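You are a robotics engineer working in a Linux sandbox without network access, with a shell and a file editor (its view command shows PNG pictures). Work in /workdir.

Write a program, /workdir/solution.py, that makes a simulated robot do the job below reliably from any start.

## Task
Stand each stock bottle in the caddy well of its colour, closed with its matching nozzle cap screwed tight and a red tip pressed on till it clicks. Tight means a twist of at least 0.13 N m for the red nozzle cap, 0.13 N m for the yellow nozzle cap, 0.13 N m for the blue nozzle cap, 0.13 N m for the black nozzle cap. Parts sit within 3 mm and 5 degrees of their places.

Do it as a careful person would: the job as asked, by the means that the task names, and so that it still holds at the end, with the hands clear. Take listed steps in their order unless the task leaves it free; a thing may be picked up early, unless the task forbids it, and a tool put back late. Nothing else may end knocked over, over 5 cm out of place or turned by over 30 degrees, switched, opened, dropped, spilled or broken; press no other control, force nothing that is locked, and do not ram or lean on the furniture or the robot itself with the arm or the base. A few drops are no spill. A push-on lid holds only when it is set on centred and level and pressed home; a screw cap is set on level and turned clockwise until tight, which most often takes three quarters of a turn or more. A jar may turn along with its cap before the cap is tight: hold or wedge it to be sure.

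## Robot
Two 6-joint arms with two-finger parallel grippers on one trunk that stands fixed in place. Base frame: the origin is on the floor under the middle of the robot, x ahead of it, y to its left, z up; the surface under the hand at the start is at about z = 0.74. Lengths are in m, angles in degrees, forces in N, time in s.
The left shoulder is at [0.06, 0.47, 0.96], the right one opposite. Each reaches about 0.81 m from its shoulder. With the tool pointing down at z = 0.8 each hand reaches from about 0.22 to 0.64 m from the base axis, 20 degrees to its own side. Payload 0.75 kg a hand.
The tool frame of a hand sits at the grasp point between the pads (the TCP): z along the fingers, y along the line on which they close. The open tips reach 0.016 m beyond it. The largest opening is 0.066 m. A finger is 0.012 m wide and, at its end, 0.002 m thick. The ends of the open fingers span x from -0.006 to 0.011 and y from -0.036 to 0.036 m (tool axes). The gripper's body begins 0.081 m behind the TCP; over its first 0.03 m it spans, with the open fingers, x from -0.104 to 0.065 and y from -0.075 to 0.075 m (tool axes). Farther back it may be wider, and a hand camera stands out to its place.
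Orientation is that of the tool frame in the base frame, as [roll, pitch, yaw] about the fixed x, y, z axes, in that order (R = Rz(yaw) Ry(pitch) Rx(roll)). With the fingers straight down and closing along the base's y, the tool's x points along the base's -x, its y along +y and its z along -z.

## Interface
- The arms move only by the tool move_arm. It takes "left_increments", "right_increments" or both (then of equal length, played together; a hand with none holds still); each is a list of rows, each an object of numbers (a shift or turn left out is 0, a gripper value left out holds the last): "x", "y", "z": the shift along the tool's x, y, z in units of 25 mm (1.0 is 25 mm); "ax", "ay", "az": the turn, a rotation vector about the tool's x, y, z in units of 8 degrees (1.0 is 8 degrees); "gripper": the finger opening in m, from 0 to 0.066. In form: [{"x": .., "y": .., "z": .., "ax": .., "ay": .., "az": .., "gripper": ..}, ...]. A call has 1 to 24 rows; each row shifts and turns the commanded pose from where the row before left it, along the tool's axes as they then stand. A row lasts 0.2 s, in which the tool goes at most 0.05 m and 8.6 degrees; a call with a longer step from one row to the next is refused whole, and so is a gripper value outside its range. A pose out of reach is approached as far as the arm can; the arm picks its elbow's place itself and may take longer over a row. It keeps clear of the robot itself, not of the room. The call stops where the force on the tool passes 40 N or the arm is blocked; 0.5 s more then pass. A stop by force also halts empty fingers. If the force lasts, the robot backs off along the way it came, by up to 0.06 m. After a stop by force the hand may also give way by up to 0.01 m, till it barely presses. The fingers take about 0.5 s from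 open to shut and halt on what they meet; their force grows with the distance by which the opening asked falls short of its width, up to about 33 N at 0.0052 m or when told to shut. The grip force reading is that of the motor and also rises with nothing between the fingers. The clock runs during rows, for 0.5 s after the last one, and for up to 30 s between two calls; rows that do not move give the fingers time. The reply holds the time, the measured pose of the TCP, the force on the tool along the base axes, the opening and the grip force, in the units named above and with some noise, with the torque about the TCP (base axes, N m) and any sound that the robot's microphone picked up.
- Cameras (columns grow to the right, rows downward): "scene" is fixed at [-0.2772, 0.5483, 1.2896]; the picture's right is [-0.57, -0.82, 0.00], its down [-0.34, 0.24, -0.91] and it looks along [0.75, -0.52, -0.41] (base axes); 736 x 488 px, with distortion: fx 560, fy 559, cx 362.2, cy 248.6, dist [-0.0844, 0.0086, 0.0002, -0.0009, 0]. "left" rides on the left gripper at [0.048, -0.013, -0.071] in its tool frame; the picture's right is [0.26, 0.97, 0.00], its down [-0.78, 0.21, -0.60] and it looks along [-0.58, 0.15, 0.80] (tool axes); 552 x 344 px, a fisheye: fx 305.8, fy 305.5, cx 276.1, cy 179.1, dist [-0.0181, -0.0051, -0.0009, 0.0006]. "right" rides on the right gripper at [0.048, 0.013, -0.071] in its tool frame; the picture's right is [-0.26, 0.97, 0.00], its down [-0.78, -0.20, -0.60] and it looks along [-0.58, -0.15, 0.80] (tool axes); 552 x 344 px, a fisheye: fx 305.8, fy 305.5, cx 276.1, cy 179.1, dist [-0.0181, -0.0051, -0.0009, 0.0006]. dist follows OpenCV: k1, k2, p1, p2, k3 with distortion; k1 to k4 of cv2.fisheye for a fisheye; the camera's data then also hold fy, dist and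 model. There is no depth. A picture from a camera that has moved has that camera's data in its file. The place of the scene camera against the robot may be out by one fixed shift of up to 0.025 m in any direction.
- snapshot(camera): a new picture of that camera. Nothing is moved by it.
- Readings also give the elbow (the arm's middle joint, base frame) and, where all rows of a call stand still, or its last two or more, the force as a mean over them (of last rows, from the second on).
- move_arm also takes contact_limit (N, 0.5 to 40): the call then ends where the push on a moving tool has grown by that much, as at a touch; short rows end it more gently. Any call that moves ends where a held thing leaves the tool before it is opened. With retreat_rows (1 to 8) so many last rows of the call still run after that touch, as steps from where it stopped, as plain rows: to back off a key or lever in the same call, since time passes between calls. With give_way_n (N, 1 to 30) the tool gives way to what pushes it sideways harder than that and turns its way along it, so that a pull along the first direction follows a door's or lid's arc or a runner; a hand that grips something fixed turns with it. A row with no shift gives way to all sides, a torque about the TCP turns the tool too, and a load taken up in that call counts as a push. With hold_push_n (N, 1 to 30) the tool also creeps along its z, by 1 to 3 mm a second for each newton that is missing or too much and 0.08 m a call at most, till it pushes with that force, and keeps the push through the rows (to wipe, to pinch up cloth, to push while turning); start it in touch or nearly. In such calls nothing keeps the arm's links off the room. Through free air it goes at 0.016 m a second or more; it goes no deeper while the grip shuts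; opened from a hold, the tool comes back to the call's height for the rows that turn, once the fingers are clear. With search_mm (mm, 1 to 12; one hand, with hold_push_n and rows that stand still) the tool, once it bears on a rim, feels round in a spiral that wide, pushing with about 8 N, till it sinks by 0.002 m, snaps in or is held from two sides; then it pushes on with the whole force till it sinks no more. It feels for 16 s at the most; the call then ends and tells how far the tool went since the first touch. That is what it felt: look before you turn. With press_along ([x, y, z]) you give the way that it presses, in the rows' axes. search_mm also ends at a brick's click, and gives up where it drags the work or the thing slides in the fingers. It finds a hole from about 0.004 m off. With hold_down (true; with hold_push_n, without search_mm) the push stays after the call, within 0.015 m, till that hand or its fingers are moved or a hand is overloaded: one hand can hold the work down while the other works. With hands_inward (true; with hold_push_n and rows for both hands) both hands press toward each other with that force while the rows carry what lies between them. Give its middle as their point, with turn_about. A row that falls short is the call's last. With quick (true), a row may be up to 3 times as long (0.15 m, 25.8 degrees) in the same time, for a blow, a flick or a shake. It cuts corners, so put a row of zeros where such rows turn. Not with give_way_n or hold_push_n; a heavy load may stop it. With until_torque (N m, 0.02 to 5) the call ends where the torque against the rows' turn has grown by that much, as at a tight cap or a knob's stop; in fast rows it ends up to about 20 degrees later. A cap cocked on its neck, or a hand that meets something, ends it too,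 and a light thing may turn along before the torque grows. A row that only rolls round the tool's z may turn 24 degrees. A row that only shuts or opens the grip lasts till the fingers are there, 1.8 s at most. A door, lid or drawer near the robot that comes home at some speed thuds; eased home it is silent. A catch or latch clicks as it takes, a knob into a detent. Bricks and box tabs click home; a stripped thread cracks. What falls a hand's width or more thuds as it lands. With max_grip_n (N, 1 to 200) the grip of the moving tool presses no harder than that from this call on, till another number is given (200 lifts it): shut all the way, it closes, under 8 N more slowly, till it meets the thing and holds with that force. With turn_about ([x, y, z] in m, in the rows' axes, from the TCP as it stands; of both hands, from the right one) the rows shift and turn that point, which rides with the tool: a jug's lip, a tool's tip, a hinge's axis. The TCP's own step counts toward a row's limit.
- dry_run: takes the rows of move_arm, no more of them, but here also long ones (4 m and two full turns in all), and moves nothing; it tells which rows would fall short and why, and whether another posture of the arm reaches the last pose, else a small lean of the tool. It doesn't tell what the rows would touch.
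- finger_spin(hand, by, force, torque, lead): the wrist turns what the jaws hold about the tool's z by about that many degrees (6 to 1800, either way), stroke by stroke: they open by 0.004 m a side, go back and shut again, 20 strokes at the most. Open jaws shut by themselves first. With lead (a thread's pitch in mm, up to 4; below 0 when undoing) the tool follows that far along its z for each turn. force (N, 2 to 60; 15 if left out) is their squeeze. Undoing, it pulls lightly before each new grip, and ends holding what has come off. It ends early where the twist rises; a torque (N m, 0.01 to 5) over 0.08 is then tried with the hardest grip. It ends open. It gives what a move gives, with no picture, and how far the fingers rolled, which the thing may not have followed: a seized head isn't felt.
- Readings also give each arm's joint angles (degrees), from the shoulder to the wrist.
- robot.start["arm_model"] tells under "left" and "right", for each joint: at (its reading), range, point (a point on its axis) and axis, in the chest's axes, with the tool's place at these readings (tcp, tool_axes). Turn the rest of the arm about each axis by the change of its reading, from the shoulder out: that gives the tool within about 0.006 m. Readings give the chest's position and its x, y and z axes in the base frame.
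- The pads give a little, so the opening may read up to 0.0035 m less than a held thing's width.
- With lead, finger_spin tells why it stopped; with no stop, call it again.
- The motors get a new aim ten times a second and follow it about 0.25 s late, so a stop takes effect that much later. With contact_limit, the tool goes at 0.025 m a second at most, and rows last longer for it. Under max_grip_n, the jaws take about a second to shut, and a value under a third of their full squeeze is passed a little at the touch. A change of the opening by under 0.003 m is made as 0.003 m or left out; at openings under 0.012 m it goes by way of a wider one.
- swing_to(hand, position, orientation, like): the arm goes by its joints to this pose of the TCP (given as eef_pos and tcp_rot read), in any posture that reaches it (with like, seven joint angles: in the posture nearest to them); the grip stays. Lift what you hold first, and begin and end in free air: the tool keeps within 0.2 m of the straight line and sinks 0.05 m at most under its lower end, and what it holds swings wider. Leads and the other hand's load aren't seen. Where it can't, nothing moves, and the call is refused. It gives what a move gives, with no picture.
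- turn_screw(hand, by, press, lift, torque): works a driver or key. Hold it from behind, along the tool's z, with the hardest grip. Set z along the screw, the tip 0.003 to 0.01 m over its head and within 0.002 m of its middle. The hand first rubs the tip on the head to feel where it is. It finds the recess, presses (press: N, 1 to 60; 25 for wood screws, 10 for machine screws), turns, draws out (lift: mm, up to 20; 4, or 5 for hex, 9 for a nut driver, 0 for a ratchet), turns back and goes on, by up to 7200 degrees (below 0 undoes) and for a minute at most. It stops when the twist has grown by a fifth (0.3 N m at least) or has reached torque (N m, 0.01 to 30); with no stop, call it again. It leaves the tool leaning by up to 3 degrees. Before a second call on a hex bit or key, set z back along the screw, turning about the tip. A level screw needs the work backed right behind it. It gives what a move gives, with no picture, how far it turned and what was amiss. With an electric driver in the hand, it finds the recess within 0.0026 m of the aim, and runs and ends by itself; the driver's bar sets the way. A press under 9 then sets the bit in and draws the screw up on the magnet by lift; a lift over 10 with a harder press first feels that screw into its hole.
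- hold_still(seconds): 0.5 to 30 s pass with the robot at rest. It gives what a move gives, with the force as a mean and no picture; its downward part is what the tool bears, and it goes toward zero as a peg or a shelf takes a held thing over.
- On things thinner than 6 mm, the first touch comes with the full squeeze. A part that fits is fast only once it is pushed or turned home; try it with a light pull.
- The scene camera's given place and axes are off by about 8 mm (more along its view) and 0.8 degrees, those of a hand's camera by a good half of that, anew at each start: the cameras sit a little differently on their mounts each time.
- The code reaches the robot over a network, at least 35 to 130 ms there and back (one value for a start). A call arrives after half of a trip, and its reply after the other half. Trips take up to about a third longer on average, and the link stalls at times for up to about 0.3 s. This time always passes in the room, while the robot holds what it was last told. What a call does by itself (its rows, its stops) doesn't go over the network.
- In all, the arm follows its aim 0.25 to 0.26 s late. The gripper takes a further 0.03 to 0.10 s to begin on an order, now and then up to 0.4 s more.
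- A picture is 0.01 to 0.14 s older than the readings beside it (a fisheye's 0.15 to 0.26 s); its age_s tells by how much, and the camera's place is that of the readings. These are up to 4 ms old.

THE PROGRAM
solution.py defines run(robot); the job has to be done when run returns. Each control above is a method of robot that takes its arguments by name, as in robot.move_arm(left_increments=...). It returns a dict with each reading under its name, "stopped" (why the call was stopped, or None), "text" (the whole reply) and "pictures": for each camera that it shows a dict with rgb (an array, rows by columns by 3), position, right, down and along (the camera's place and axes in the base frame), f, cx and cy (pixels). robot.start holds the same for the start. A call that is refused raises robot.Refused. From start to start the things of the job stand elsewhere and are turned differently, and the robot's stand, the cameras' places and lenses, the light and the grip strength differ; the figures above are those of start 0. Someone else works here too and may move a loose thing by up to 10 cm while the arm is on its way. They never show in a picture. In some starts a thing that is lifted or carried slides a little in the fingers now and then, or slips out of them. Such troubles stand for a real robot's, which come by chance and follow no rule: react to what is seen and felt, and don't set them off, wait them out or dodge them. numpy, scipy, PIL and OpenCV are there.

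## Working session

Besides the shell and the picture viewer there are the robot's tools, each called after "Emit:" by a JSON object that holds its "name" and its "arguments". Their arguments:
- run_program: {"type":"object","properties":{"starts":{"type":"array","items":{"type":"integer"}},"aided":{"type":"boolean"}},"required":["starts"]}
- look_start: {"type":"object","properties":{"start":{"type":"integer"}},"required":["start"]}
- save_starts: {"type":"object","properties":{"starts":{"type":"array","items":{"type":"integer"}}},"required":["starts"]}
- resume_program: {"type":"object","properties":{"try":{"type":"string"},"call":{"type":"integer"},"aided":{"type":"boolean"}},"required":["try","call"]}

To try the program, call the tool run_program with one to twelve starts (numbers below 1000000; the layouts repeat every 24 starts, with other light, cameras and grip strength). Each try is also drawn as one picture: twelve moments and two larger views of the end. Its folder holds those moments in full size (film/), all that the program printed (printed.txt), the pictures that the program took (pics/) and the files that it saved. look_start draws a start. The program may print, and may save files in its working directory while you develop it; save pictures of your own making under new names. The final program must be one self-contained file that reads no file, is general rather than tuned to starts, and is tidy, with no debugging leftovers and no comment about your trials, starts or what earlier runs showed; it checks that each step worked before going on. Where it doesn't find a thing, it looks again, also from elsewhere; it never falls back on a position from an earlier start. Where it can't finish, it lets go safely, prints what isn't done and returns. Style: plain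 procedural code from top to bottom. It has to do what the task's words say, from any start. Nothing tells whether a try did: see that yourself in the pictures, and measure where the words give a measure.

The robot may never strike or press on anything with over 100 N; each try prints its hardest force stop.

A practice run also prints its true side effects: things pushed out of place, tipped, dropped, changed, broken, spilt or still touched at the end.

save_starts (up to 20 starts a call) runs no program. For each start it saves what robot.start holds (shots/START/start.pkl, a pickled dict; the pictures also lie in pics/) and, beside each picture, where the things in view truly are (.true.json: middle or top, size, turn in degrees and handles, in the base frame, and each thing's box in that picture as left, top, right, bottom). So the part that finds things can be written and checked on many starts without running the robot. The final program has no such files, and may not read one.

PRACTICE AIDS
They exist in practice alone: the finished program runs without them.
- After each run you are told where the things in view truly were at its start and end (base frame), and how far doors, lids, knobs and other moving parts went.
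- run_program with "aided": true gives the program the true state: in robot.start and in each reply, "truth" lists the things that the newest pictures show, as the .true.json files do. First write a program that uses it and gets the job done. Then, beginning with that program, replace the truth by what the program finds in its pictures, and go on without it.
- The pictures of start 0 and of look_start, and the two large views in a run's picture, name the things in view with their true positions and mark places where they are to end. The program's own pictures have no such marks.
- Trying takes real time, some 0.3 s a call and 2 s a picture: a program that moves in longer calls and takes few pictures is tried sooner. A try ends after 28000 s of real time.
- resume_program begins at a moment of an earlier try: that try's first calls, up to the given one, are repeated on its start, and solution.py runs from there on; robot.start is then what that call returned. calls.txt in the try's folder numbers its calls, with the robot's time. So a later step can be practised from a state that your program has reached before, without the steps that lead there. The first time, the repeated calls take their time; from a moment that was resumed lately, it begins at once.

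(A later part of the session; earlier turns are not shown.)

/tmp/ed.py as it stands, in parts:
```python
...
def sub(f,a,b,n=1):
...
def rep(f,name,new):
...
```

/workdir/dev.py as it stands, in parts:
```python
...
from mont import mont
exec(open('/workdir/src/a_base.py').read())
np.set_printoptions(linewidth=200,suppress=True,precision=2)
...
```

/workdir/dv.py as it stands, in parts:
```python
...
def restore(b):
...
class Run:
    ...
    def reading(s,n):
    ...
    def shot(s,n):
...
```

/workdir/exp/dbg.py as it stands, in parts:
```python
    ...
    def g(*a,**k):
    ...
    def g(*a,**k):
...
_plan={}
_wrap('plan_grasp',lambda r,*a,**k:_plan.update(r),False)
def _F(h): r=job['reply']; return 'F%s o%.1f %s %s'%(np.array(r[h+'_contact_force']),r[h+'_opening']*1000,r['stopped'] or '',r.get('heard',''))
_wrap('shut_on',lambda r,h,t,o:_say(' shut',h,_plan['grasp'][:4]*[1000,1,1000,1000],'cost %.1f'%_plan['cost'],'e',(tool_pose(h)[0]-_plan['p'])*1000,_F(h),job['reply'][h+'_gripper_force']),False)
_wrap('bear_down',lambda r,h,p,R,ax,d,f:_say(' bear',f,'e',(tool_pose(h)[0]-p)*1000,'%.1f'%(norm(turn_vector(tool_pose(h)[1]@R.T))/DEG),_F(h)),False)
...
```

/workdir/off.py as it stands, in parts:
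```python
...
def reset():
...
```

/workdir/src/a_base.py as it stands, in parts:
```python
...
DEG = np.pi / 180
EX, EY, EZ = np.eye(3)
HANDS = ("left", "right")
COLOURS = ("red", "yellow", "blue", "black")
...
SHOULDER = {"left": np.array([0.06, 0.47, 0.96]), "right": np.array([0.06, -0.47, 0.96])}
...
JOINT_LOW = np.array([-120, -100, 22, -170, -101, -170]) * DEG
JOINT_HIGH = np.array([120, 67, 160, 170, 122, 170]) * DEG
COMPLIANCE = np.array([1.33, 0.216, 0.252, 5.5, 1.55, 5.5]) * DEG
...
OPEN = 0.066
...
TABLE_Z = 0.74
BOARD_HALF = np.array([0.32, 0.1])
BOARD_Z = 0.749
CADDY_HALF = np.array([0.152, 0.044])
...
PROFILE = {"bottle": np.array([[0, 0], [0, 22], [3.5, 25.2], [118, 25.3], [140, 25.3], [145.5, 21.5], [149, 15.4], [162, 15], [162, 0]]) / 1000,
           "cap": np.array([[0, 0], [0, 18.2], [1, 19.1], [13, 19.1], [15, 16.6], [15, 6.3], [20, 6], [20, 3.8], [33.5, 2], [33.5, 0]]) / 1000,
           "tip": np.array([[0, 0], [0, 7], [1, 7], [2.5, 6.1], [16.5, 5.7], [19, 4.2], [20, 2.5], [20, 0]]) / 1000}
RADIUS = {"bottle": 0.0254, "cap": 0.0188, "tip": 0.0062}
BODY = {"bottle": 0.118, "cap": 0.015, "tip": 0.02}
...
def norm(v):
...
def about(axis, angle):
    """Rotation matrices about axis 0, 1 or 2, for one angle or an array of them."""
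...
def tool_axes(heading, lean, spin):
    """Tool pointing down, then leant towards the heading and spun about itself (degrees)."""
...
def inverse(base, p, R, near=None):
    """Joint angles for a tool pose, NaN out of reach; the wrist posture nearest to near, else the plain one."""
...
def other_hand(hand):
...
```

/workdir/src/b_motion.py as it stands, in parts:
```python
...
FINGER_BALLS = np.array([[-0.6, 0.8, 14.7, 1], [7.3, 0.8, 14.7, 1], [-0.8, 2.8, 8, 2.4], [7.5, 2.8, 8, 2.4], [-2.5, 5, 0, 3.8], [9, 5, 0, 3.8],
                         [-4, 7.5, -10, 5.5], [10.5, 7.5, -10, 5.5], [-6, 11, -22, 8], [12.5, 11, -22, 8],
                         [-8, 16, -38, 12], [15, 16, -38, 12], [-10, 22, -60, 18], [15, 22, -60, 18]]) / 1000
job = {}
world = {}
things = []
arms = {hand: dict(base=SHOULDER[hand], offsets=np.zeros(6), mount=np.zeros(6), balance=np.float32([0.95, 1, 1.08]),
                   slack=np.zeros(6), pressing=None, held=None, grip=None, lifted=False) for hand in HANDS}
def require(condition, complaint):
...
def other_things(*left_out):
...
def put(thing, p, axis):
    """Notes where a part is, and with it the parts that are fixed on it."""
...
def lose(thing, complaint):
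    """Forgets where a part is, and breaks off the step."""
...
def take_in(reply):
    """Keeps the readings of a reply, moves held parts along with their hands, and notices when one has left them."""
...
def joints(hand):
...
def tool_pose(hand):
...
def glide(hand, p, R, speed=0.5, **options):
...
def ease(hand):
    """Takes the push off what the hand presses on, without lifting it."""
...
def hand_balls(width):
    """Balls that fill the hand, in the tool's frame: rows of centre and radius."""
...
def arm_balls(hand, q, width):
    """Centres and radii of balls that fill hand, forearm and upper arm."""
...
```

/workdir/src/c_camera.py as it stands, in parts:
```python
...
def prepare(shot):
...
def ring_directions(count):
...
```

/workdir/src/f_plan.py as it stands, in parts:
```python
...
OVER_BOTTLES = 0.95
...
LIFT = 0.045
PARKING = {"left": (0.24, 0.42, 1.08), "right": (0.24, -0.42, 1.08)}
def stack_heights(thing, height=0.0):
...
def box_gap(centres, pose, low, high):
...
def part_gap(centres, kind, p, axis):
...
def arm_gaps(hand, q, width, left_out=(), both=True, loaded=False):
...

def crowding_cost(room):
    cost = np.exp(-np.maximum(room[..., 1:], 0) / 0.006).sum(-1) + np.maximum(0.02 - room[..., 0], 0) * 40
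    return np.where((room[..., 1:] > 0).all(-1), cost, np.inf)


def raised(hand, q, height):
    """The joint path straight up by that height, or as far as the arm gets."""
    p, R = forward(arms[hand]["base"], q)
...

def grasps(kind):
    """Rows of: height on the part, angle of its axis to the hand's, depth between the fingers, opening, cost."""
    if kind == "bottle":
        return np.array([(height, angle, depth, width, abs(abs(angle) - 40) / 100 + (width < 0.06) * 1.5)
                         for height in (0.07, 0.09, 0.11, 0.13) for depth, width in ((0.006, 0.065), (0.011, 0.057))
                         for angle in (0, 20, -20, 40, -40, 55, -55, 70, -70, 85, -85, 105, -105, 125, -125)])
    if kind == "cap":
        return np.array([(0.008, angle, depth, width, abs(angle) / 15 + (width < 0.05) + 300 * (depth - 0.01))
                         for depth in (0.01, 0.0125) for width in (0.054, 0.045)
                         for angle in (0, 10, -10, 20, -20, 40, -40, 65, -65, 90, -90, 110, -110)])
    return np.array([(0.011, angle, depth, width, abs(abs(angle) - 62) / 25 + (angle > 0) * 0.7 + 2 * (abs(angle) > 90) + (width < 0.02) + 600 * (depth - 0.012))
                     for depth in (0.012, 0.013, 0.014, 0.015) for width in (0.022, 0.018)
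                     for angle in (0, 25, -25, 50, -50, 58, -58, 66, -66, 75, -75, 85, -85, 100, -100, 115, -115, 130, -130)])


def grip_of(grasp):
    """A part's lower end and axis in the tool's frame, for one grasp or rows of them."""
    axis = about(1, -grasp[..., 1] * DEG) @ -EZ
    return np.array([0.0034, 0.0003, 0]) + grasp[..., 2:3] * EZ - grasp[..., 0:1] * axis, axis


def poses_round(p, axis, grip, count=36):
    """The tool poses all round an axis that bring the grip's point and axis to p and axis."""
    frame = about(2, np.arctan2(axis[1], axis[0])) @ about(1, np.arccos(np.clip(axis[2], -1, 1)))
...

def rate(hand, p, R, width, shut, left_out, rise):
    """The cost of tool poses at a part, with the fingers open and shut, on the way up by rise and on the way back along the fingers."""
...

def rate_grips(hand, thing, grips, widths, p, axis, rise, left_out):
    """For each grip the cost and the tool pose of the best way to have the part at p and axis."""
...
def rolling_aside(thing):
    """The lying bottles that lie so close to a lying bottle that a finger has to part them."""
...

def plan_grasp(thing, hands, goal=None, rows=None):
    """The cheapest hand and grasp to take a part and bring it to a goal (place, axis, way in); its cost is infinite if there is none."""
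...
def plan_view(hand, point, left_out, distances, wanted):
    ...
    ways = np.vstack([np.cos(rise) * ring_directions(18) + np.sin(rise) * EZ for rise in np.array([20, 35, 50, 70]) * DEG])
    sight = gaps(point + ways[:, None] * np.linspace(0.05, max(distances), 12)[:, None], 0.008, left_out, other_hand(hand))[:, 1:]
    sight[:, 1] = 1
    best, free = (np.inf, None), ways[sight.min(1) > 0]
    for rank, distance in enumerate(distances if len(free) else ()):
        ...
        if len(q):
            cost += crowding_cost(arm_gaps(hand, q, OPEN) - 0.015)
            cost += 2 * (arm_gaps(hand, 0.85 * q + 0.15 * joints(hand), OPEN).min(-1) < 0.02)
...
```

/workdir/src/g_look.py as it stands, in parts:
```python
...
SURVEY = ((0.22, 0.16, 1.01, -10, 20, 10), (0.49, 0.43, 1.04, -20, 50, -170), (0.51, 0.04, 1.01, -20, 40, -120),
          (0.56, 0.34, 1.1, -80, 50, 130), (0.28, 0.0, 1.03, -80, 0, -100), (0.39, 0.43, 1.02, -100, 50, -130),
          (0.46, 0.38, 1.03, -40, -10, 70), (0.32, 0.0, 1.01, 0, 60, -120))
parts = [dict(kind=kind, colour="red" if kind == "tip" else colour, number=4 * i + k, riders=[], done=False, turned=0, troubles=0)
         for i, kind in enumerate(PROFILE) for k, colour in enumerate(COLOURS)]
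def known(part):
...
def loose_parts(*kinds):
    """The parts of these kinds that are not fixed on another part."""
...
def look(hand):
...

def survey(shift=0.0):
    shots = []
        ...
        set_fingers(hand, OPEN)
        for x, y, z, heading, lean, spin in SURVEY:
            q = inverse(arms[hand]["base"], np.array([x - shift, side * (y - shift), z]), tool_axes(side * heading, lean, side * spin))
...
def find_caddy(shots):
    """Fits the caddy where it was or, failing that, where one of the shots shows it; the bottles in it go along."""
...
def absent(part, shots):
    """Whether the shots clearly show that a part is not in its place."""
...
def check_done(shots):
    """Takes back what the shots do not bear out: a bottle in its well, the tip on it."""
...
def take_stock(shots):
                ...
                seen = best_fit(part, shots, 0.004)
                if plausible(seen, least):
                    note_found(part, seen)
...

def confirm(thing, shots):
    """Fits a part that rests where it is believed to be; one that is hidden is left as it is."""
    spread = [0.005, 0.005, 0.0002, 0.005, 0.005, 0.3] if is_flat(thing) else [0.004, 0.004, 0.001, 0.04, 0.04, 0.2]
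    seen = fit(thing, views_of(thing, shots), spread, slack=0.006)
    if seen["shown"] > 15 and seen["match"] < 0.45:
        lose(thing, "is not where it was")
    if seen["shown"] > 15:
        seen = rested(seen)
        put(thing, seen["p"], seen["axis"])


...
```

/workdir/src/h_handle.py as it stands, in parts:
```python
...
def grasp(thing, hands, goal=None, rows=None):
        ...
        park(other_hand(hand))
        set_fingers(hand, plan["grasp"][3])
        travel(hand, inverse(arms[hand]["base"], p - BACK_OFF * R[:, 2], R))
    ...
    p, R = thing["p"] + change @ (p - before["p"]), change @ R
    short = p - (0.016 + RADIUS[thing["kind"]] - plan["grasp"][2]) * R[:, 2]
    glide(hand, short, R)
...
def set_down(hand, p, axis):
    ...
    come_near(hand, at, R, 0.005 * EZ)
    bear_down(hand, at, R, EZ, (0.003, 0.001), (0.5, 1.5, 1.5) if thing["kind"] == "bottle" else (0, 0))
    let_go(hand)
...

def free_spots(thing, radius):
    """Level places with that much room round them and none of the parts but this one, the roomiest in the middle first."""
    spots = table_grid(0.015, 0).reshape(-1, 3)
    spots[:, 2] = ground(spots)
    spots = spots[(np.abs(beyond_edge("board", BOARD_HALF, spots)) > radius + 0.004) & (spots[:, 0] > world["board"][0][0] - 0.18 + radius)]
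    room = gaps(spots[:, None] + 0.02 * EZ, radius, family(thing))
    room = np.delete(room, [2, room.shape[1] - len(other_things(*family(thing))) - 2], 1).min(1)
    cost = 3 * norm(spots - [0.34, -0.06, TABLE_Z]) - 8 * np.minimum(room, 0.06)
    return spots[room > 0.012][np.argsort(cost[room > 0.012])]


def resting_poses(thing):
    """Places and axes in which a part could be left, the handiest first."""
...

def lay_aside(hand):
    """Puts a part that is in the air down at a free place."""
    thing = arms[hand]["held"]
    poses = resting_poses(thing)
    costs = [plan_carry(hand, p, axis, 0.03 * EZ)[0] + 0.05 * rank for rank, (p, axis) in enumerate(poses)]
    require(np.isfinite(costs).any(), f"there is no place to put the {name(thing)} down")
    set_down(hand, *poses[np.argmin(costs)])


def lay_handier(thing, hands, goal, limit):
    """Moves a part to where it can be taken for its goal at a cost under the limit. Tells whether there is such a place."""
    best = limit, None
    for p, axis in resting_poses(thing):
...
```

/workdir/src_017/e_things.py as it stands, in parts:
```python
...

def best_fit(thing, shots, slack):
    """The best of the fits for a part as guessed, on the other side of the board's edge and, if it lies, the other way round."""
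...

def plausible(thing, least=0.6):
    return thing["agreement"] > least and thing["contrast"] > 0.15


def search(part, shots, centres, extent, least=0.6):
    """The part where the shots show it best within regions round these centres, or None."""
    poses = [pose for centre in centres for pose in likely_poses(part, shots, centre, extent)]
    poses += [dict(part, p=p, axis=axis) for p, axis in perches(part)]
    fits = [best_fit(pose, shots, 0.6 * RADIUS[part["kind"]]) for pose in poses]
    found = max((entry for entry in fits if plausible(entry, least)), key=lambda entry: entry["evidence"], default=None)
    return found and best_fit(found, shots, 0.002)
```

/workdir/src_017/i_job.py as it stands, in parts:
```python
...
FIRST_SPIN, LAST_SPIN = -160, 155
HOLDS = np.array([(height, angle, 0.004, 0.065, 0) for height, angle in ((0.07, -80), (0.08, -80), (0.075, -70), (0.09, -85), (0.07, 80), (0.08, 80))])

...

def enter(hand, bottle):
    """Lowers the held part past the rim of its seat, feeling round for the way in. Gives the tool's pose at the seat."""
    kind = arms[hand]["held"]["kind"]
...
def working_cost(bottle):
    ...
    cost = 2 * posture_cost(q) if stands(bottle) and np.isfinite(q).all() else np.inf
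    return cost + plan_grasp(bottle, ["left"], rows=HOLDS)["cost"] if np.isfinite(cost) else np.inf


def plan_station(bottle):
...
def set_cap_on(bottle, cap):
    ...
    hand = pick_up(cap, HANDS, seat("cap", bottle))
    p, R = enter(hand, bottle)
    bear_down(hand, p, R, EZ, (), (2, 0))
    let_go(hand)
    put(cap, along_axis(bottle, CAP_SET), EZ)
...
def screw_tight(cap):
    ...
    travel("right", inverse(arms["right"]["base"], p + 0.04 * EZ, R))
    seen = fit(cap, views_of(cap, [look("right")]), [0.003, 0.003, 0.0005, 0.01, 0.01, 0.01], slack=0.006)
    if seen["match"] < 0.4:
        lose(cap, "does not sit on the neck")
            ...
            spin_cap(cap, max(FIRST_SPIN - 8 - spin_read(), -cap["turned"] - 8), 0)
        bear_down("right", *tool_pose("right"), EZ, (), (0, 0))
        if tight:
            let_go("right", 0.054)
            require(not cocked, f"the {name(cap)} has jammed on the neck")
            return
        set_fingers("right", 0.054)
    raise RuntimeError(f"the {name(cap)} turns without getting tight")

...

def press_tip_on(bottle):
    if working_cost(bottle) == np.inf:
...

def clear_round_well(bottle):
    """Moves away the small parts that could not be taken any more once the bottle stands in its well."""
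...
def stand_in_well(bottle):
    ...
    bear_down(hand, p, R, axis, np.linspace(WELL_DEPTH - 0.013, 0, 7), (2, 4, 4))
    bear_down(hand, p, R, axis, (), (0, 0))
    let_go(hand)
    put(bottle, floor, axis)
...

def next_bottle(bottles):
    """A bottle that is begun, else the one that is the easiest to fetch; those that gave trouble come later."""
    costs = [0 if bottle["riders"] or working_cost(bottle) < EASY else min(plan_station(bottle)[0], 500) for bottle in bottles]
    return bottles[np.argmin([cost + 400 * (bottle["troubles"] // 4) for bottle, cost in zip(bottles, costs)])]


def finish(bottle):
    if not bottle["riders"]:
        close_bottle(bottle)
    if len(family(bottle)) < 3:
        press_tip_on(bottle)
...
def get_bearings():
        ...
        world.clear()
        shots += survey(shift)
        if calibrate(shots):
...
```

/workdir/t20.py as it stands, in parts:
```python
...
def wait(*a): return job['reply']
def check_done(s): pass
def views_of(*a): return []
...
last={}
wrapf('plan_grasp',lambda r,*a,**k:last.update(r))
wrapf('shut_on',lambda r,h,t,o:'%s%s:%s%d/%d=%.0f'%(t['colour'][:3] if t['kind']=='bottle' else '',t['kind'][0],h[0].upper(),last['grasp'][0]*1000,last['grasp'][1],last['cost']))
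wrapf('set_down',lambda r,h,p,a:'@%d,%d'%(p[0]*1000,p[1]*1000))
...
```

```bash
cd /workdir; cat > /tmp/e6.py <<'E'
from ed import *
sub('a_base.py','[120, 67, 160','[120, 69, 160')
rep('f_plan.py','crowding_cost','''
def crowding_cost(room):
    """Grows as the room shrinks; a graze, which the balls' own margin mostly covers, is a last resort."""
    least = room[..., 1:].min(-1)
    cost = np.exp(-np.maximum(room[..., 1:], 0) / 0.006).sum(-1) + np.maximum(0.02 - room[..., 0], 0) * 40
    return np.where(least > -0.003, cost + (least < 0) * (10 - 5000 * least), np.inf)
''')
rep('f_plan.py','grasps','''
def grasps(kind):
    """Rows of: height on the part, angle of its axis to the hand's, skew of the fingers, depth between them, opening, cost."""
    if kind == "bottle":
        return np.array([(height, angle, 0, depth, width, abs(abs(angle) - 40) / 100 + (width < 0.06) * 1.5)
                         for height in (0.07, 0.09, 0.11, 0.13) for depth, width in ((0.006, 0.065), (0.011, 0.057))
                         for angle in (0, 20, -20, 40, -40, 55, -55, 70, -70, 85, -85, 105, -105, 125, -125)])
    if kind == "cap":
        return np.array([(0.008, angle, 0, depth, width, abs(angle) / 15 + (width < 0.05) + 300 * (depth - 0.01))
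                         for depth in (0.01, 0.0125) for width in (0.054, 0.045)
                         for angle in (0, 10, -10, 20, -20, 40, -40, 65, -65, 90, -90, 110, -110)])
    return np.array([(0.011, angle, 0, depth, width,
                      abs(abs(angle) - 62) / 25 + (angle > 0) * 0.7 + 2 * (abs(angle) > 90) + (width < 0.02) + 600 * (depth - 0.012))
                     for depth in (0.012, 0.013, 0.014, 0.015) for width in (0.022, 0.018)
                     for angle in (0, 25, -25, 50, -50, 58, -58, 66, -66, 75, -75, 85, -85, 100, -100, 115, -115, 130, -130)])


def tight_grasps():
    """Further grasps for a tip that is hemmed in: off its middle and askew."""
    return np.array([(height, side * angle, skew, depth, 0.019, 10 + abs(skew) / 6 + 600 * (depth - 0.012))
                     for height in (0.007, 0.011, 0.0155) for skew in (0, -12, 12) for depth in (0.013, 0.0145)
                     for side in (1, -1) for angle in range(42, 139, 6)])
''')
rep('f_plan.py','grip_of','''
def grip_of(rows):
    """A part's lower end and axis in the tool's frame, for rows of grasps."""
    axis = about(2, rows[:, 2] * DEG) @ about(1, -rows[:, 1] * DEG) @ -EZ
    return np.array([0.0034, 0.0003, 0]) + rows[:, 3:4] * EZ - rows[:, 0:1] * axis, axis
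''')
sub('f_plan.py','def poses_round(p, axis, grip, count=36):','def poses_round(p, axis, grip, count):')
rep('f_plan.py','rate_grips','''
def rate_grips(hand, thing, grips, widths, p, axis, rise, left_out, count=36):
    """For each grip the cost and the tool pose of the best way to have the part at p and axis."""
    at, R = map(np.array, zip(*[poses_round(p, axis, grip, count) for grip in grips]))
    cost = rate(hand, at, R, np.reshape(widths, (-1, 1)), 2 * RADIUS[thing["kind"]], left_out, rise)
    cost += np.abs(R[..., 2, 1]) * (8 if thing["kind"] == "tip" else 1.5)
    best = np.arange(len(cost)), cost.argmin(1)
    return cost[best], at[best], R[best]
''')
rep('f_plan.py','plan_grasp','''
def plan_grasp(thing, hands, goal=None, rows=None, count=36):
    """The cheapest hand and grasp to take a part and bring it to a goal (place, axis, way in); its cost is infinite if there is none."""
    rows = grasps(thing["kind"]) if rows is None else rows
    body, (p, axis) = hand_balls(OPEN)[:-2 * len(FINGER_BALLS)], grip_of(rows)
    room = np.min([part_gap(body[:, None, :3], kind, p + rise * axis, axis) - body[:, 3:] for kind, rise in stack_heights(thing)], (0, 1))
    rows = rows[room > 0.006]
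    own_cost = rows[:, 5] + min(thing["troubles"], 3) * np.random.default_rng(thing["troubles"]).uniform(-0.5, 0.5, len(rows))
    if thing["kind"] == "bottle":
        upright = thing["axis"][2] > 0.9 and (goal is None or goal[1][2] > 0.9)
        own_cost += 8 * (0.13 - rows[:, 0]) if upright else 40 * np.abs(rows[:, 0] - 0.075)
    plans, hemmed_in = [], True
    for hand in hands:
        cost, at, R = rate_grips(hand, thing, zip(*grip_of(rows)), rows[:, 4], thing["p"], thing["axis"], LIFT * EZ,
                                 family(thing) + rolling_aside(thing), count)
        cost, usable = cost + own_cost, np.isfinite(cost)
        hemmed_in &= not usable.any()
        if goal is not None and usable.any():
            cost[usable] += rate_grips(hand, thing, zip(*grip_of(rows[usable])), rows[usable, 4], *goal, family(thing))[0]
        best = cost.argmin()
        plans.append(dict(cost=cost[best], hand=hand, depth=rows[best, 3], opening=rows[best, 4], p=at[best], R=R[best]))
    if hemmed_in and thing["kind"] == "tip" and count == 36:
        return plan_grasp(thing, hands, goal, tight_grasps(), 108)
    return min(plans, key=lambda plan: plan["cost"])
''')
sub('h_handle.py','plan["grasp"][3]','plan["opening"]',2)
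sub('h_handle.py','plan["grasp"][2]','plan["depth"]')
sub('i_job.py','(height, angle, 0.004, 0.065, 0)','(height, angle, 0, 0.004, 0.065, 0)')
sub('f_plan.py','cost += crowding_cost(arm_gaps(hand, q, OPEN) - 0.015)','cost += crowding_cost(arm_gaps(hand, q, OPEN) - 0.017)')
E
./py /tmp/e6.py
cat >> exp/dbg.py <<'E'
E
python3 - <<'E'
import re
s=open('/workdir/exp/dbg.py').read()
s=s.replace("_plan['grasp'][:4]*[1000,1,1000,1000]","_desc(h,t)")
s=s.replace("def _F(h)","def _desc(h,t):\n    g=arms[h]['grip']; return '[%d. %d. %.1f %.0f]'%((([.0034,0,_plan['depth']]-g[0])@g[1])*1000,np.arctan2(g[1][0],-g[1][2])/DEG,_plan['depth']*1000,_plan['opening']*1000)\ndef _F(h)")
open('/workdir/exp/dbg.py','w').write(s)
s=open('/workdir/t20.py').read()
s=s.replace("last['grasp'][0]*1000,last['grasp'][1]","(([.0034,0,last['depth']]-arms[h]['grip'][0])@arms[h]['grip'][1])*1000+.5,np.round(np.arctan2(arms[h]['grip'][1][0],-arms[h]['grip'][1][2])/DEG)")
open('/workdir/t20.py','w').write(s)
E
cat > t31.py <<'E'
exec(open('off.py').read())
st=58
reset(); w,a,_=pickle.load(open(f'/tmp/c{st}.pkl','rb')); world.update(w)
for t in pickle.load(open(f'/tmp/th{st}.pkl','rb')): note_found(parts[t['number']],rested(t))
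for h in HANDS: arms[h].update(read=inverse(SHOULDER[h],np.array(PARKING[h]),tool_axes(0,0,0)),width=OPEN,lifted=False)
tip=max((t for t in things if t['kind']=='tip'),key=lambda t:t['p'][0]); job["gone"]=[0,1,2,3]; T=list(things)
for keep in ('red yellow blue black','red yellow black','red yellow','yellow','red',''):
    things[:]=[t for t in T if t['kind']!='bottle' or t['colour'] in keep]; t0=time.time(); P=plan_grasp(tip,HANDS)
    q=inverse(arms[P['hand']]['base'],P['p'],P['R']); print(keep,P['cost'],P['hand'],P['depth'],q/DEG,P['R'][2],(tip['p']-P['p'])@P['R']*1000,tip['axis']@P['R'],arm_gaps(P['hand'],q,.019,[tip])[:5]*1000,'%.1fs'%(time.time()-t0))
E
./py t31.py
```

```text
red yellow blue black inf left 0.013 [-21.36  63.47  58.12 -64.95  41.6   95.77] [-0.78  0.   -0.63] [-1.28  0.3  18.2 ] [ 0.67  0.   -0.74] [-17.93  82.64   0.44  -3.82 -13.74] 1.0s
red yellow black inf left 0.013 [-21.36  63.47  58.12 -64.95  41.6   95.77] [-0.78  0.   -0.63] [-1.28  0.3  18.2 ] [ 0.67  0.   -0.74] [-17.93  82.64   0.44  -3.82 -13.74] 0.9s
red yellow inf left 0.013 [-21.36  63.47  58.12 -64.95  41.6   95.77] [-0.78  0.   -0.63] [-1.28  0.3  18.2 ] [ 0.67  0.   -0.74] [-17.93  82.64   0.44  -3.82 -13.74] 0.8s
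yellow 42.33966568947709 left 0.0145 [ -21.21   67.85   43.38  -42.59   55.56 -122.67] [ 0.58  0.27 -0.77] [15.67  2.91 23.61] [-0.79 -0.17 -0.59] [-29.08  78.09  -1.17  -0.06  -2.09] 0.9s
red inf left 0.013 [-21.36  63.47  58.12 -64.95  41.6   95.77] [-0.78  0.   -0.63] [-1.28  0.3  18.2 ] [ 0.67  0.   -0.74] [-17.93  82.64   0.44  -3.82 -13.74] 0.8s
 42.32343297733931 left 0.0145 [ -21.21   67.85   43.38  -42.59   55.56 -122.67] [ 0.58  0.27 -0.77] [15.67  2.91 23.61] [-0.79 -0.17 -0.59] [-29.08  78.09  -1.17  -0.06  -2.09] 0.8s
```

```bash
cd /workdir; grep -n -E '!!|stock missing|survey|seek' runs/017_start101/trace.txt | cut -c1-150; grep -n -E '!!|stock missing|ABSENT' runs/017_start{97,108,116}/trace.txt | cut -c1-150
```

```text
1:0 0  survey
4:57 116 .  stock missing []
67:194 390 ... !! the blue bottle is not where it was
69:196 396 . survey
72:252 510 .  stock missing ['blue bottle', 'blue cap', 'red tip']
73:252 510 . seek blue bottle2
101:330 641 ... !! the red bottle is not where it was
103:332 649 . survey
106:388 762 .  stock missing ['blue bottle', 'blue cap', 'red tip']
159:501 984 . survey
164:557 1098 .  stock missing ['blue bottle', 'blue cap', 'red tip']
192:612 1210 ... !! the black bottle is not where it was
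194:614 1218 . survey
199:670 1332 .  stock missing ['blue bottle', 'blue cap', 'red tip']
250:785 1553 . survey
257:841 1667 .  stock missing ['blue bottle', 'blue cap', 'red tip']
320:981 1921 ... !! the yellow bottle is not where it was
322:983 1929 . survey
329:1039 2042 .  stock missing ['blue bottle', 'blue cap', 'red tip']
349:1075 2117 . survey
358:1131 2230 .  stock missing ['blue bottle', 'blue cap', 'red tip']
runs/017_start97/trace.txt:4:57 112 .  stock missing []
runs/017_start97/trace.txt:89:279 526 .  stock missing []
runs/017_start97/trace.txt:152:419 769 .. !! the tip has not clicked
runs/017_start97/trace.txt:165:489 909 .  stock missing []
runs/017_start97/trace.txt:190:534 982 .. !! the tip has not clicked
runs/017_start97/trace.txt:204:605 1124 .  stock missing []
runs/017_start97/trace.txt:222:642 1199 .. !! the tip has not clicked
runs/017_start97/trace.txt:235:712 1338 .  stock missing []
runs/017_start97/trace.txt:279:807 1471 .. !! the tip has not clicked
runs/017_start97/trace.txt:284:811 1483 .... !! there is no way to put the red tip in its place
runs/017_start97/trace.txt:287:811 1483 ... !! there is no place to put the red tip down
runs/017_start108/trace.txt:4:57 114 .  stock missing []
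runs/017_start108/trace.txt:86:277 532 .  stock missing []
runs/017_start108/trace.txt:169:492 922 .  stock missing []
runs/017_start108/trace.txt:235:635 1173 .. !! the tip has not clicked
runs/017_start108/trace.txt:250:702 1310 .  stock missing []
runs/017_start108/trace.txt:294:822 1533 .  stock missing []
runs/017_start108/trace.txt:394:1062 1972 .  stock missing []
runs/017_start116/trace.txt:4:57 114 .  stock missing []
runs/017_start116/trace.txt:88:291 555 .  stock missing []
runs/017_start116/trace.txt:170:508 950 .  stock missing []
runs/017_start116/trace.txt:256:733 1363 .  stock missing []
runs/017_start116/trace.txt:287:806 1493 ... !! the yellow cap does not sit on the neck
runs/017_start116/trace.txt:299:869 1627 .  stock missing []
runs/017_start116/trace.txt:364:1035 1941 .  stock missing []
```

```bash
cd /workdir; cat > t32.py <<'E'
# take_stock replay on all surveys of a run: t32.py RUN:ST[:n..]; prints scores of true fits
from dv import *
for a in sys.argv[1:]:
    a=a.split(':'); st=int(a[1]); r=Run(int(a[0]),st)
    for e in r.states:
        if e[2]['fn']=='take_stock' and (len(a)<3 or str(e[0]) in a[2].split(',')):
            n0=[s for s in r.states if s[2]['fn']=='survey' and s[0]<e[0]][-1][0]
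            restore(e[2]['state']); S=[r.shot(n) for n in range(n0,e[0]+1) if r.by[n][1]=='snapshot']; take_in(r.reading(e[0])); t0=time.time()
            take_stock(S); out=[]; T={}
            for s in S:
                for t in s['truth'] or []:
                    if 'centre' in t: T[t['name'],tuple(np.round(t['centre'],2))]=t
            for p in parts:
                if not known(p): out.append('MISSING '+name(p)); continue
                c=along_axis(p,length(p)/2); d=min([norm(np.array(t['centre'])-c) for t in T.values() if t['name'].endswith(p['kind']) and t['name'].startswith(p['colour'])] or [0])
                f=best_fit(p,S,.002) if any(p is x for x in loose_parts(*PROFILE)) and not p['done'] else None
                if d>.008 or f and (f['agreement']<.65 or f['match']<.8): out.append('%s d%.0f'%(name(p),d*1000)+(' a%.2f c%.2f m%.2f'%(f['agreement'],f['contrast'],f['match']) if f else ''))
            print(st,e[0],'%.0fs'%(time.time()-t0),' | '.join(out),flush=True)
E
cat > /tmp/e7.py <<'E'
from ed import *
rep('e_things.py','plausible','''
def plausible(thing, least=0.6):
    """Seen from above a bottle shows little of its colour, so edges all along its outline make up for that."""
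    return thing["agreement"] + max(thing["match"] - 0.7, 0) > least and thing["contrast"] > (0.08 if thing["match"] > 0.8 else 0.15)
''')
sub('e_things.py','''    poses += [dict(part, p=p, axis=axis) for p, axis in perches(part)]
''','''    poses += [dict(part, p=p, axis=axis) for p, axis in perches(part)]
    if "p" in part:
        poses.append(refit(part, shots))
''')
sub('e_things.py','''def best_fit(thing''','''def refit(thing, shots):
    """The best fit of a part that rests at its place or, if it fits poorly there, a little beside it."""
    spread = [0.005, 0.005, 0.0003, 0.005, 0.005, 0.3] if is_flat(thing) else [0.004, 0.004, 0.001, 0.04, 0.04, 0.2]
    best = fit(thing, views_of(thing, shots), spread, slack=0.006)
    if best["shown"] > 15 and best["match"] < 0.75:
        for shift in np.vstack([0.007 * ring_directions(6), 0.015 * ring_directions(12)]):
            guess = dict(thing, p=thing["p"] + shift)
            seen = fit(guess, views_of(guess, shots), spread)
            if seen["evidence"] > best["evidence"] + 3 and seen["match"] > max(best["match"], 0.6):
                best = seen
    return best


def best_fit(thing''')
rep('g_look.py','confirm','''
def confirm(thing, shots):
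    """Fits a part that rests where it is believed to be; one that is hidden is left as it is."""
    seen = refit(thing, shots)
    if seen["shown"] > 15 and seen["match"] < 0.45:
        lose(thing, "is not where it was")
    if seen["shown"] > 15:
        seen = rested(seen)
        put(thing, seen["p"], seen["axis"])
''')
E
./py /tmp/e7.py; (./py t32.py 17:101:252,388,670,1039 > /tmp/o1 & ./py t32.py 17:116:57,869 17:97:489,712 17:108:57,702; wait; cat /tmp/o1)
```

```text
116 57 39s 
116 869 6s 
97 489 4s 
97 712 4s 
108 57 39s 
108 702 3s 
101 252 11s red bottle d9 a0.85 c0.77 m0.97 | yellow bottle d8 a0.82 c0.42 m0.97 | blue bottle d4 a0.56 c0.18 m0.94
101 388 25s yellow bottle d8 a0.81 c0.43 m0.97 | MISSING blue bottle | MISSING blue cap | MISSING red tip
101 670 26s yellow bottle d8 a0.82 c0.47 m0.97 | MISSING blue bottle | MISSING blue cap | MISSING red tip
101 1039 12s yellow bottle d4 a0.63 c0.25 m0.92 | MISSING blue bottle | MISSING blue cap | MISSING red tip
```

```bash
cd /workdir; cat > t33.py <<'E'
from dv import *
tot=np.zeros((8,3)); fa=[]; N=np.zeros(3)
for run,st in ((17,97),(17,108),(17,101),(17,116),(16,96),(16,98),(16,111)):
    r=Run(run,st); E=[e for e in r.states if e[2]['fn']=='take_stock'][:3]
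    for e in E:
        n0=[s for s in r.states if s[2]['fn']=='survey' and s[0]<e[0]][-1][0]
        nx=r.states[r.states.index(e)+1] if False else [s for s in r.states if s[0]>=e[0] and s[2]['fn'] not in('take_stock','work')][0]
        restore(nx[2]['state']); S=[r.shot(n) for n in range(n0,e[0]+1) if r.by[n][1]=='snapshot']; take_in(r.reading(e[0]))
        if len(S)!=16: continue
        for t in things:
            k=list(PROFILE).index(t['kind']); N[k]+=1
            for i in range(8):
                seen=fit(t,views_of(t,[S[i],S[i+8]]),[.002]*3+[.01]*3,slack=.004); tot[i,k]+=seen['shown']>40
                if seen['shown']>40 and seen['match']<.4: fa.append((st,e[0],i,name(t),round(seen['match'],2)))
print(tot/N); print(fa)
E
./py t33.py
```

```text
[[0.89 0.56 0.53]
 [0.7  0.03 0.16]
 [0.61 0.26 0.33]
 [0.97 0.61 0.83]
 [0.84 0.57 0.77]
 [0.86 0.17 0.13]
 [0.81 0.2  0.67]
 [0.9  0.64 0.56]]
[]
```

```bash
cd /workdir; cat > /tmp/e8.py <<'E'
from ed import *
rep('h_handle.py','resting_poses','''
def resting_poses(thing, tilts=None):
    """Places and axes in which a part could be left, the handiest first; a tip lies and the others stand, unless tilts are given."""
    kind, poses = thing["kind"], []
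    tilts = np.array(tilts or [93 * (kind == "tip")]) * DEG
    axes = np.vstack([np.sin(tilt) * ring_directions(8 if np.sin(tilt) > 0.1 else 1) + np.cos(tilt) * EZ for tilt in tilts])
    spots = free_spots(thing, RADIUS[kind] + 0.001 + 0.4 * length(thing) * np.sin(tilts).max())
    while len(spots) and len(poses) < 32:
        poses += [(spots[0] + resting_height(kind, axis) * EZ - axis * BODY[kind] / 2, axis) for axis in axes]
        spots = spots[norm(spots - spots[0]) > 0.05]
    return poses
''')
rep('h_handle.py','lay_aside','''
def lay_aside(hand):
    """Puts a part that is in the air down at a free place, if need be in a way that it will topple from."""
    thing = arms[hand]["held"]
    for tilts in (None, (0, 45, 90, 135, 180)):
        poses = resting_poses(thing, tilts)
        costs = [plan_carry(hand, p, axis, 0.03 * EZ)[0] + 0.05 * rank for rank, (p, axis) in enumerate(poses)]
        if min(costs, default=np.inf) < 3 * EASY:
            break
    require(np.isfinite(costs).any(), f"there is no place to put the {name(thing)} down")
    set_down(hand, *poses[np.argmin(costs)])
''')
rep('h_handle.py','free_spots','''
def free_spots(thing, radius):
    """Level places with that much room round them and none of the parts but this one, the roomiest in the middle first."""
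    spots = table_grid(0.015, 0).reshape(-1, 3)
    spots[:, 2] = ground(spots)
    spots = spots[(np.abs(beyond_edge("board", BOARD_HALF, spots)) > radius + 0.004) & (spots[:, 0] > world["board"][0][0] - 0.18 + radius)]
    room = gaps(spots[:, None] + 0.02 * EZ, radius, family(thing), floor=False).min(1)
    cost = 3 * norm(spots - [0.34, -0.06, TABLE_Z]) - 8 * np.minimum(room, 0.06)
    return spots[room > 0.012][np.argsort(cost[room > 0.012])]
''')
rep('f_plan.py','gaps','''
def gaps(centres, radii, left_out=(), arm=None, floor=True):
    """The room between sets of balls and each obstacle; the first is the zone where the leaflet may stand."""
    board = world.get("board", (np.array([0.4, 0, BOARD_Z]), np.eye(3)))
    easel = board[0] + [0.125, 0.025, -0.009], about(1, 20 * DEG)
    found = [box_gap(centres, easel, [0, -0.29, -0.1], [0.2, 0.29, 0.29]),
             box_gap(centres, (np.zeros(3), np.eye(3)), [-1, -0.62, 0], [0.18, 0.62, 0.835])]
    if floor:
        found.append(centres[..., 2] - TABLE_Z)
    if floor and "board" in world:
        found.append(box_gap(centres, board, [*-BOARD_HALF, -0.1], [*BOARD_HALF, 0.001]))
    if "board" in world:
        found.append(box_gap(centres, world["caddy"], [*-CADDY_HALF, -0.1], [*CADDY_HALF, 0]))
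    if sum(thing["kind"] == "bottle" for thing in things) + len(job.get("gone", ())) < len(COLOURS):
        found.append(box_gap(centres, (np.zeros(3), np.eye(3)), [0.25, -1, 0], [1, 1, OVER_BOTTLES]))
    found += [part_gap(centres, thing["kind"], thing["p"], thing["axis"]) for thing in other_things(*left_out)]
    if arm:
        theirs, sizes = arm_balls(arm, joints(arm), arms[arm]["width"])
        squares = np.sum(centres ** 2, -1)[..., None] - 2 * centres @ theirs.T + np.sum(theirs ** 2, -1)
        found.append((np.sqrt(np.abs(squares)) - sizes).min(-1) - 0.004)
    return np.stack([(gap - radii).min(-1) for gap in found], -1)
''')
sub('f_plan.py','''0.008, left_out, other_hand(hand))[:, 1:]
    sight[:, 1] = 1
''','''0.008, left_out, other_hand(hand), False)[:, 1:]
''')
sub('i_job.py','''    p, R = enter(hand, bottle)
    bear_down(hand, p, R, EZ, (), (2, 0))
    let_go(hand)''','''    enter(hand, bottle)
    let_go(hand)''')
sub('i_job.py','''    seen = fit(cap, views_of(cap, [look("right")]), [0.003, 0.003, 0.0005, 0.01, 0.01, 0.01], slack=0.006)
''','''    seen = refit(cap, [look("right")])
''')
sub('i_job.py','''        bear_down("right", *tool_pose("right"), EZ, (), (0, 0))
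        if tight:
            let_go("right", 0.054)
            require(not cocked, f"the {name(cap)} has jammed on the neck")
            return
        set_fingers''','''        if tight:
            let_go("right", 0.054)
            require(not cocked, f"the {name(cap)} has jammed on the neck")
            return
        ease("right")
        set_fingers''')
sub('i_job.py','''    grasp(bottle, ["left"], rows=HOLDS)
''','''    grasp(bottle, ["left"], rows=HOLDS)
    put(cap, np.r_[along_axis(bottle, CAP_SET)[:2], cap["p"][2]], EZ)
''')
rep('i_job.py','press_tip_on','''
def press_home(hand, bottle, forces):
    """Sets the held tip over the nozzle and presses harder until it clicks; else lifts it off again. Tells whether it has clicked."""
    job["heard"] = ""
    p, R = enter(hand, bottle)
    for force in forces:
        if not clicked():
            bear_down(hand, p, R, EZ, (), (force - 3, force, force))
    ease(hand)
    if not clicked():
        glide(hand, p + HOVER["tip"] * EZ, R, 0.3)
    return clicked()


def press_tip_on(bottle):
    if working_cost(bottle) == np.inf:
        bring_to_station(bottle)
    tip = choose_tip(seat("tip", bottle))
    make_ready(tip, HANDS, seat("tip", bottle))
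    hand = pick_up(tip, HANDS, seat("tip", bottle))
    require(press_home(hand, bottle, (6, 11, 16)) or press_home(hand, bottle, (6, 11, 16, 22)), "the tip has not clicked")
    family(bottle)[1]["riders"] = [(tip, TIP_HOME)]
    let_go(hand)
    put(bottle, np.r_[bottle["p"][:2], ground(bottle["p"])], EZ)
''')
sub('i_job.py','''    bear_down(hand, p, R, axis, (), (0, 0))
''','')
rep('i_job.py','clear_round_well','''
def near_well(bottle):
    """The loose caps and tips that the bottle may stand in the way of once it is in its well."""
    floor = well_floor(bottle["colour"])[0]
    return [part for part in loose_parts("cap", "tip") if known(part) and norm((middle(part) - floor)[:2]) < 0.15]


def clear_round_well(bottle):
    """Moves away the small parts that could not be taken any more once the bottle stands in its well."""
    for part in near_well(bottle):
        place = bottle["p"], bottle["axis"]
        put(bottle, *well_floor(bottle["colour"]))
        cost = plan_grasp(part, HANDS)["cost"]
        put(bottle, *place)
        if cost > EASY:
            lay_handier(part, HANDS, None, cost - 2)
''')
rep('i_job.py','next_bottle','''
def next_bottle(bottles):
    """A bottle that is begun, else the easiest to fetch; later come those that gave trouble, and those whose well is by a part that is hemmed in."""
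    costs = [0 if bottle["riders"] or working_cost(bottle) < EASY else min(plan_station(bottle)[0], 300) for bottle in bottles]
    for k, bottle in enumerate(bottles):
        floor = well_floor(bottle["colour"])[0]
        hemmed_in = [part for part in near_well(bottle) if not bottle["riders"] and plan_grasp(part, HANDS)["cost"] == np.inf]
        costs[k] += 400 * (bottle["troubles"] // 4) + sum(100 - 400 * norm((middle(part) - floor)[:2]) for part in hemmed_in)
    return bottles[np.argmin(costs)]
''')
rep('i_job.py','work','''
def undisturbed():
    """Whether a glance by each hand shows every part in its place."""
    shots = [prepare(shot) for shot in survey(SURVEY[3:4])]
    return not any(absent(thing, shots) for thing in things)


def work(shots):
    """Finishes bottle after bottle. Looks over the whole table after any trouble and at the end."""
    for _ in range(40):
        bottle = job["handled"] = None
        try:
            if shots is None:
                free_hands()
                shots = [prepare(shot) for shot in survey(SURVEY)]
                find_caddy(shots)
                check_done(shots)
            if shots:
                take_stock(shots)
            find_bottles()
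            left = [part for part in loose_parts("bottle") if known(part) and not part["done"] and part["troubles"] < 10]
            if not left:
                return
            bottle = next_bottle(left)
            finish(bottle)
            free_hands()
            shots = [] if len(left) > 1 and undisturbed() else None
        except (RuntimeError, job["robot"].Refused) as trouble:
            print(f"Trouble: {trouble}.")
            shots = None
            for part in parts:
                part["troubles"] += part is bottle or part is job["handled"]
''')
sub('i_job.py','shots += survey(shift)','shots += survey(SURVEY, shift)')
sub('g_look.py','def survey(shift=0.0):','def survey(poses, shift=0.0):')
sub('g_look.py','lean, spin in SURVEY:','lean, spin in poses:')
sub('g_look.py','''        for x, y, z, heading, lean, spin in poses:''','''        for x, y, z, heading, lean, spin in poses:''')
sub('h_handle.py','''    bear_down(hand, at, R, EZ, (0.003, 0.001), (0.5, 1.5, 1.5) if thing["kind"] == "bottle" else (0, 0))''','''    bear_down(hand, at, R, EZ, (0.003, 0.001), (1, 2.5, 2.5) if thing["kind"] == "bottle" else (0, 0.5))''')
E
./py /tmp/e8.py; sed -i 's/^def check_done(s): pass/def check_done(s): pass\ndef undisturbed(): return True\ndef refit(t,*a): return fit(t)/' t20.py
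(./py t20.py 58 73 84 85 86 87 89 2>&1 | uniq -c | cut -c1-300 > /tmp/o1 & ./py t20.py 90 91 92 93 94 95 54 55 56 2>&1 | uniq -c | cut -c1-300 > /tmp/o2; wait; cat /tmp/o1 /tmp/o2)
```

```text
Still running in the background as job /tmp/bash_jobs.1000/85e8ddcb1f01 (pid 6332).
```

```bash
cd /workdir; python3 - <<'E'
import sys; sys.path.insert(0,'/workdir')
import rl,collections
for run,st in ((17,97),(17,108),(17,101),(17,116)):
    L=rl.load(run,st,decode=False); print(st,collections.Counter(str(e[3].get('heard')) for e in L if e[3].get('heard')))
E
cat /tmp/o1 /tmp/o2
```

```text
97 Counter({'snap': 1})
108 Counter({'snap': 4})
101 Counter({'snap': 4, 'thud': 1, 'thud, thud': 1})
116 Counter({'snap': 4})
```

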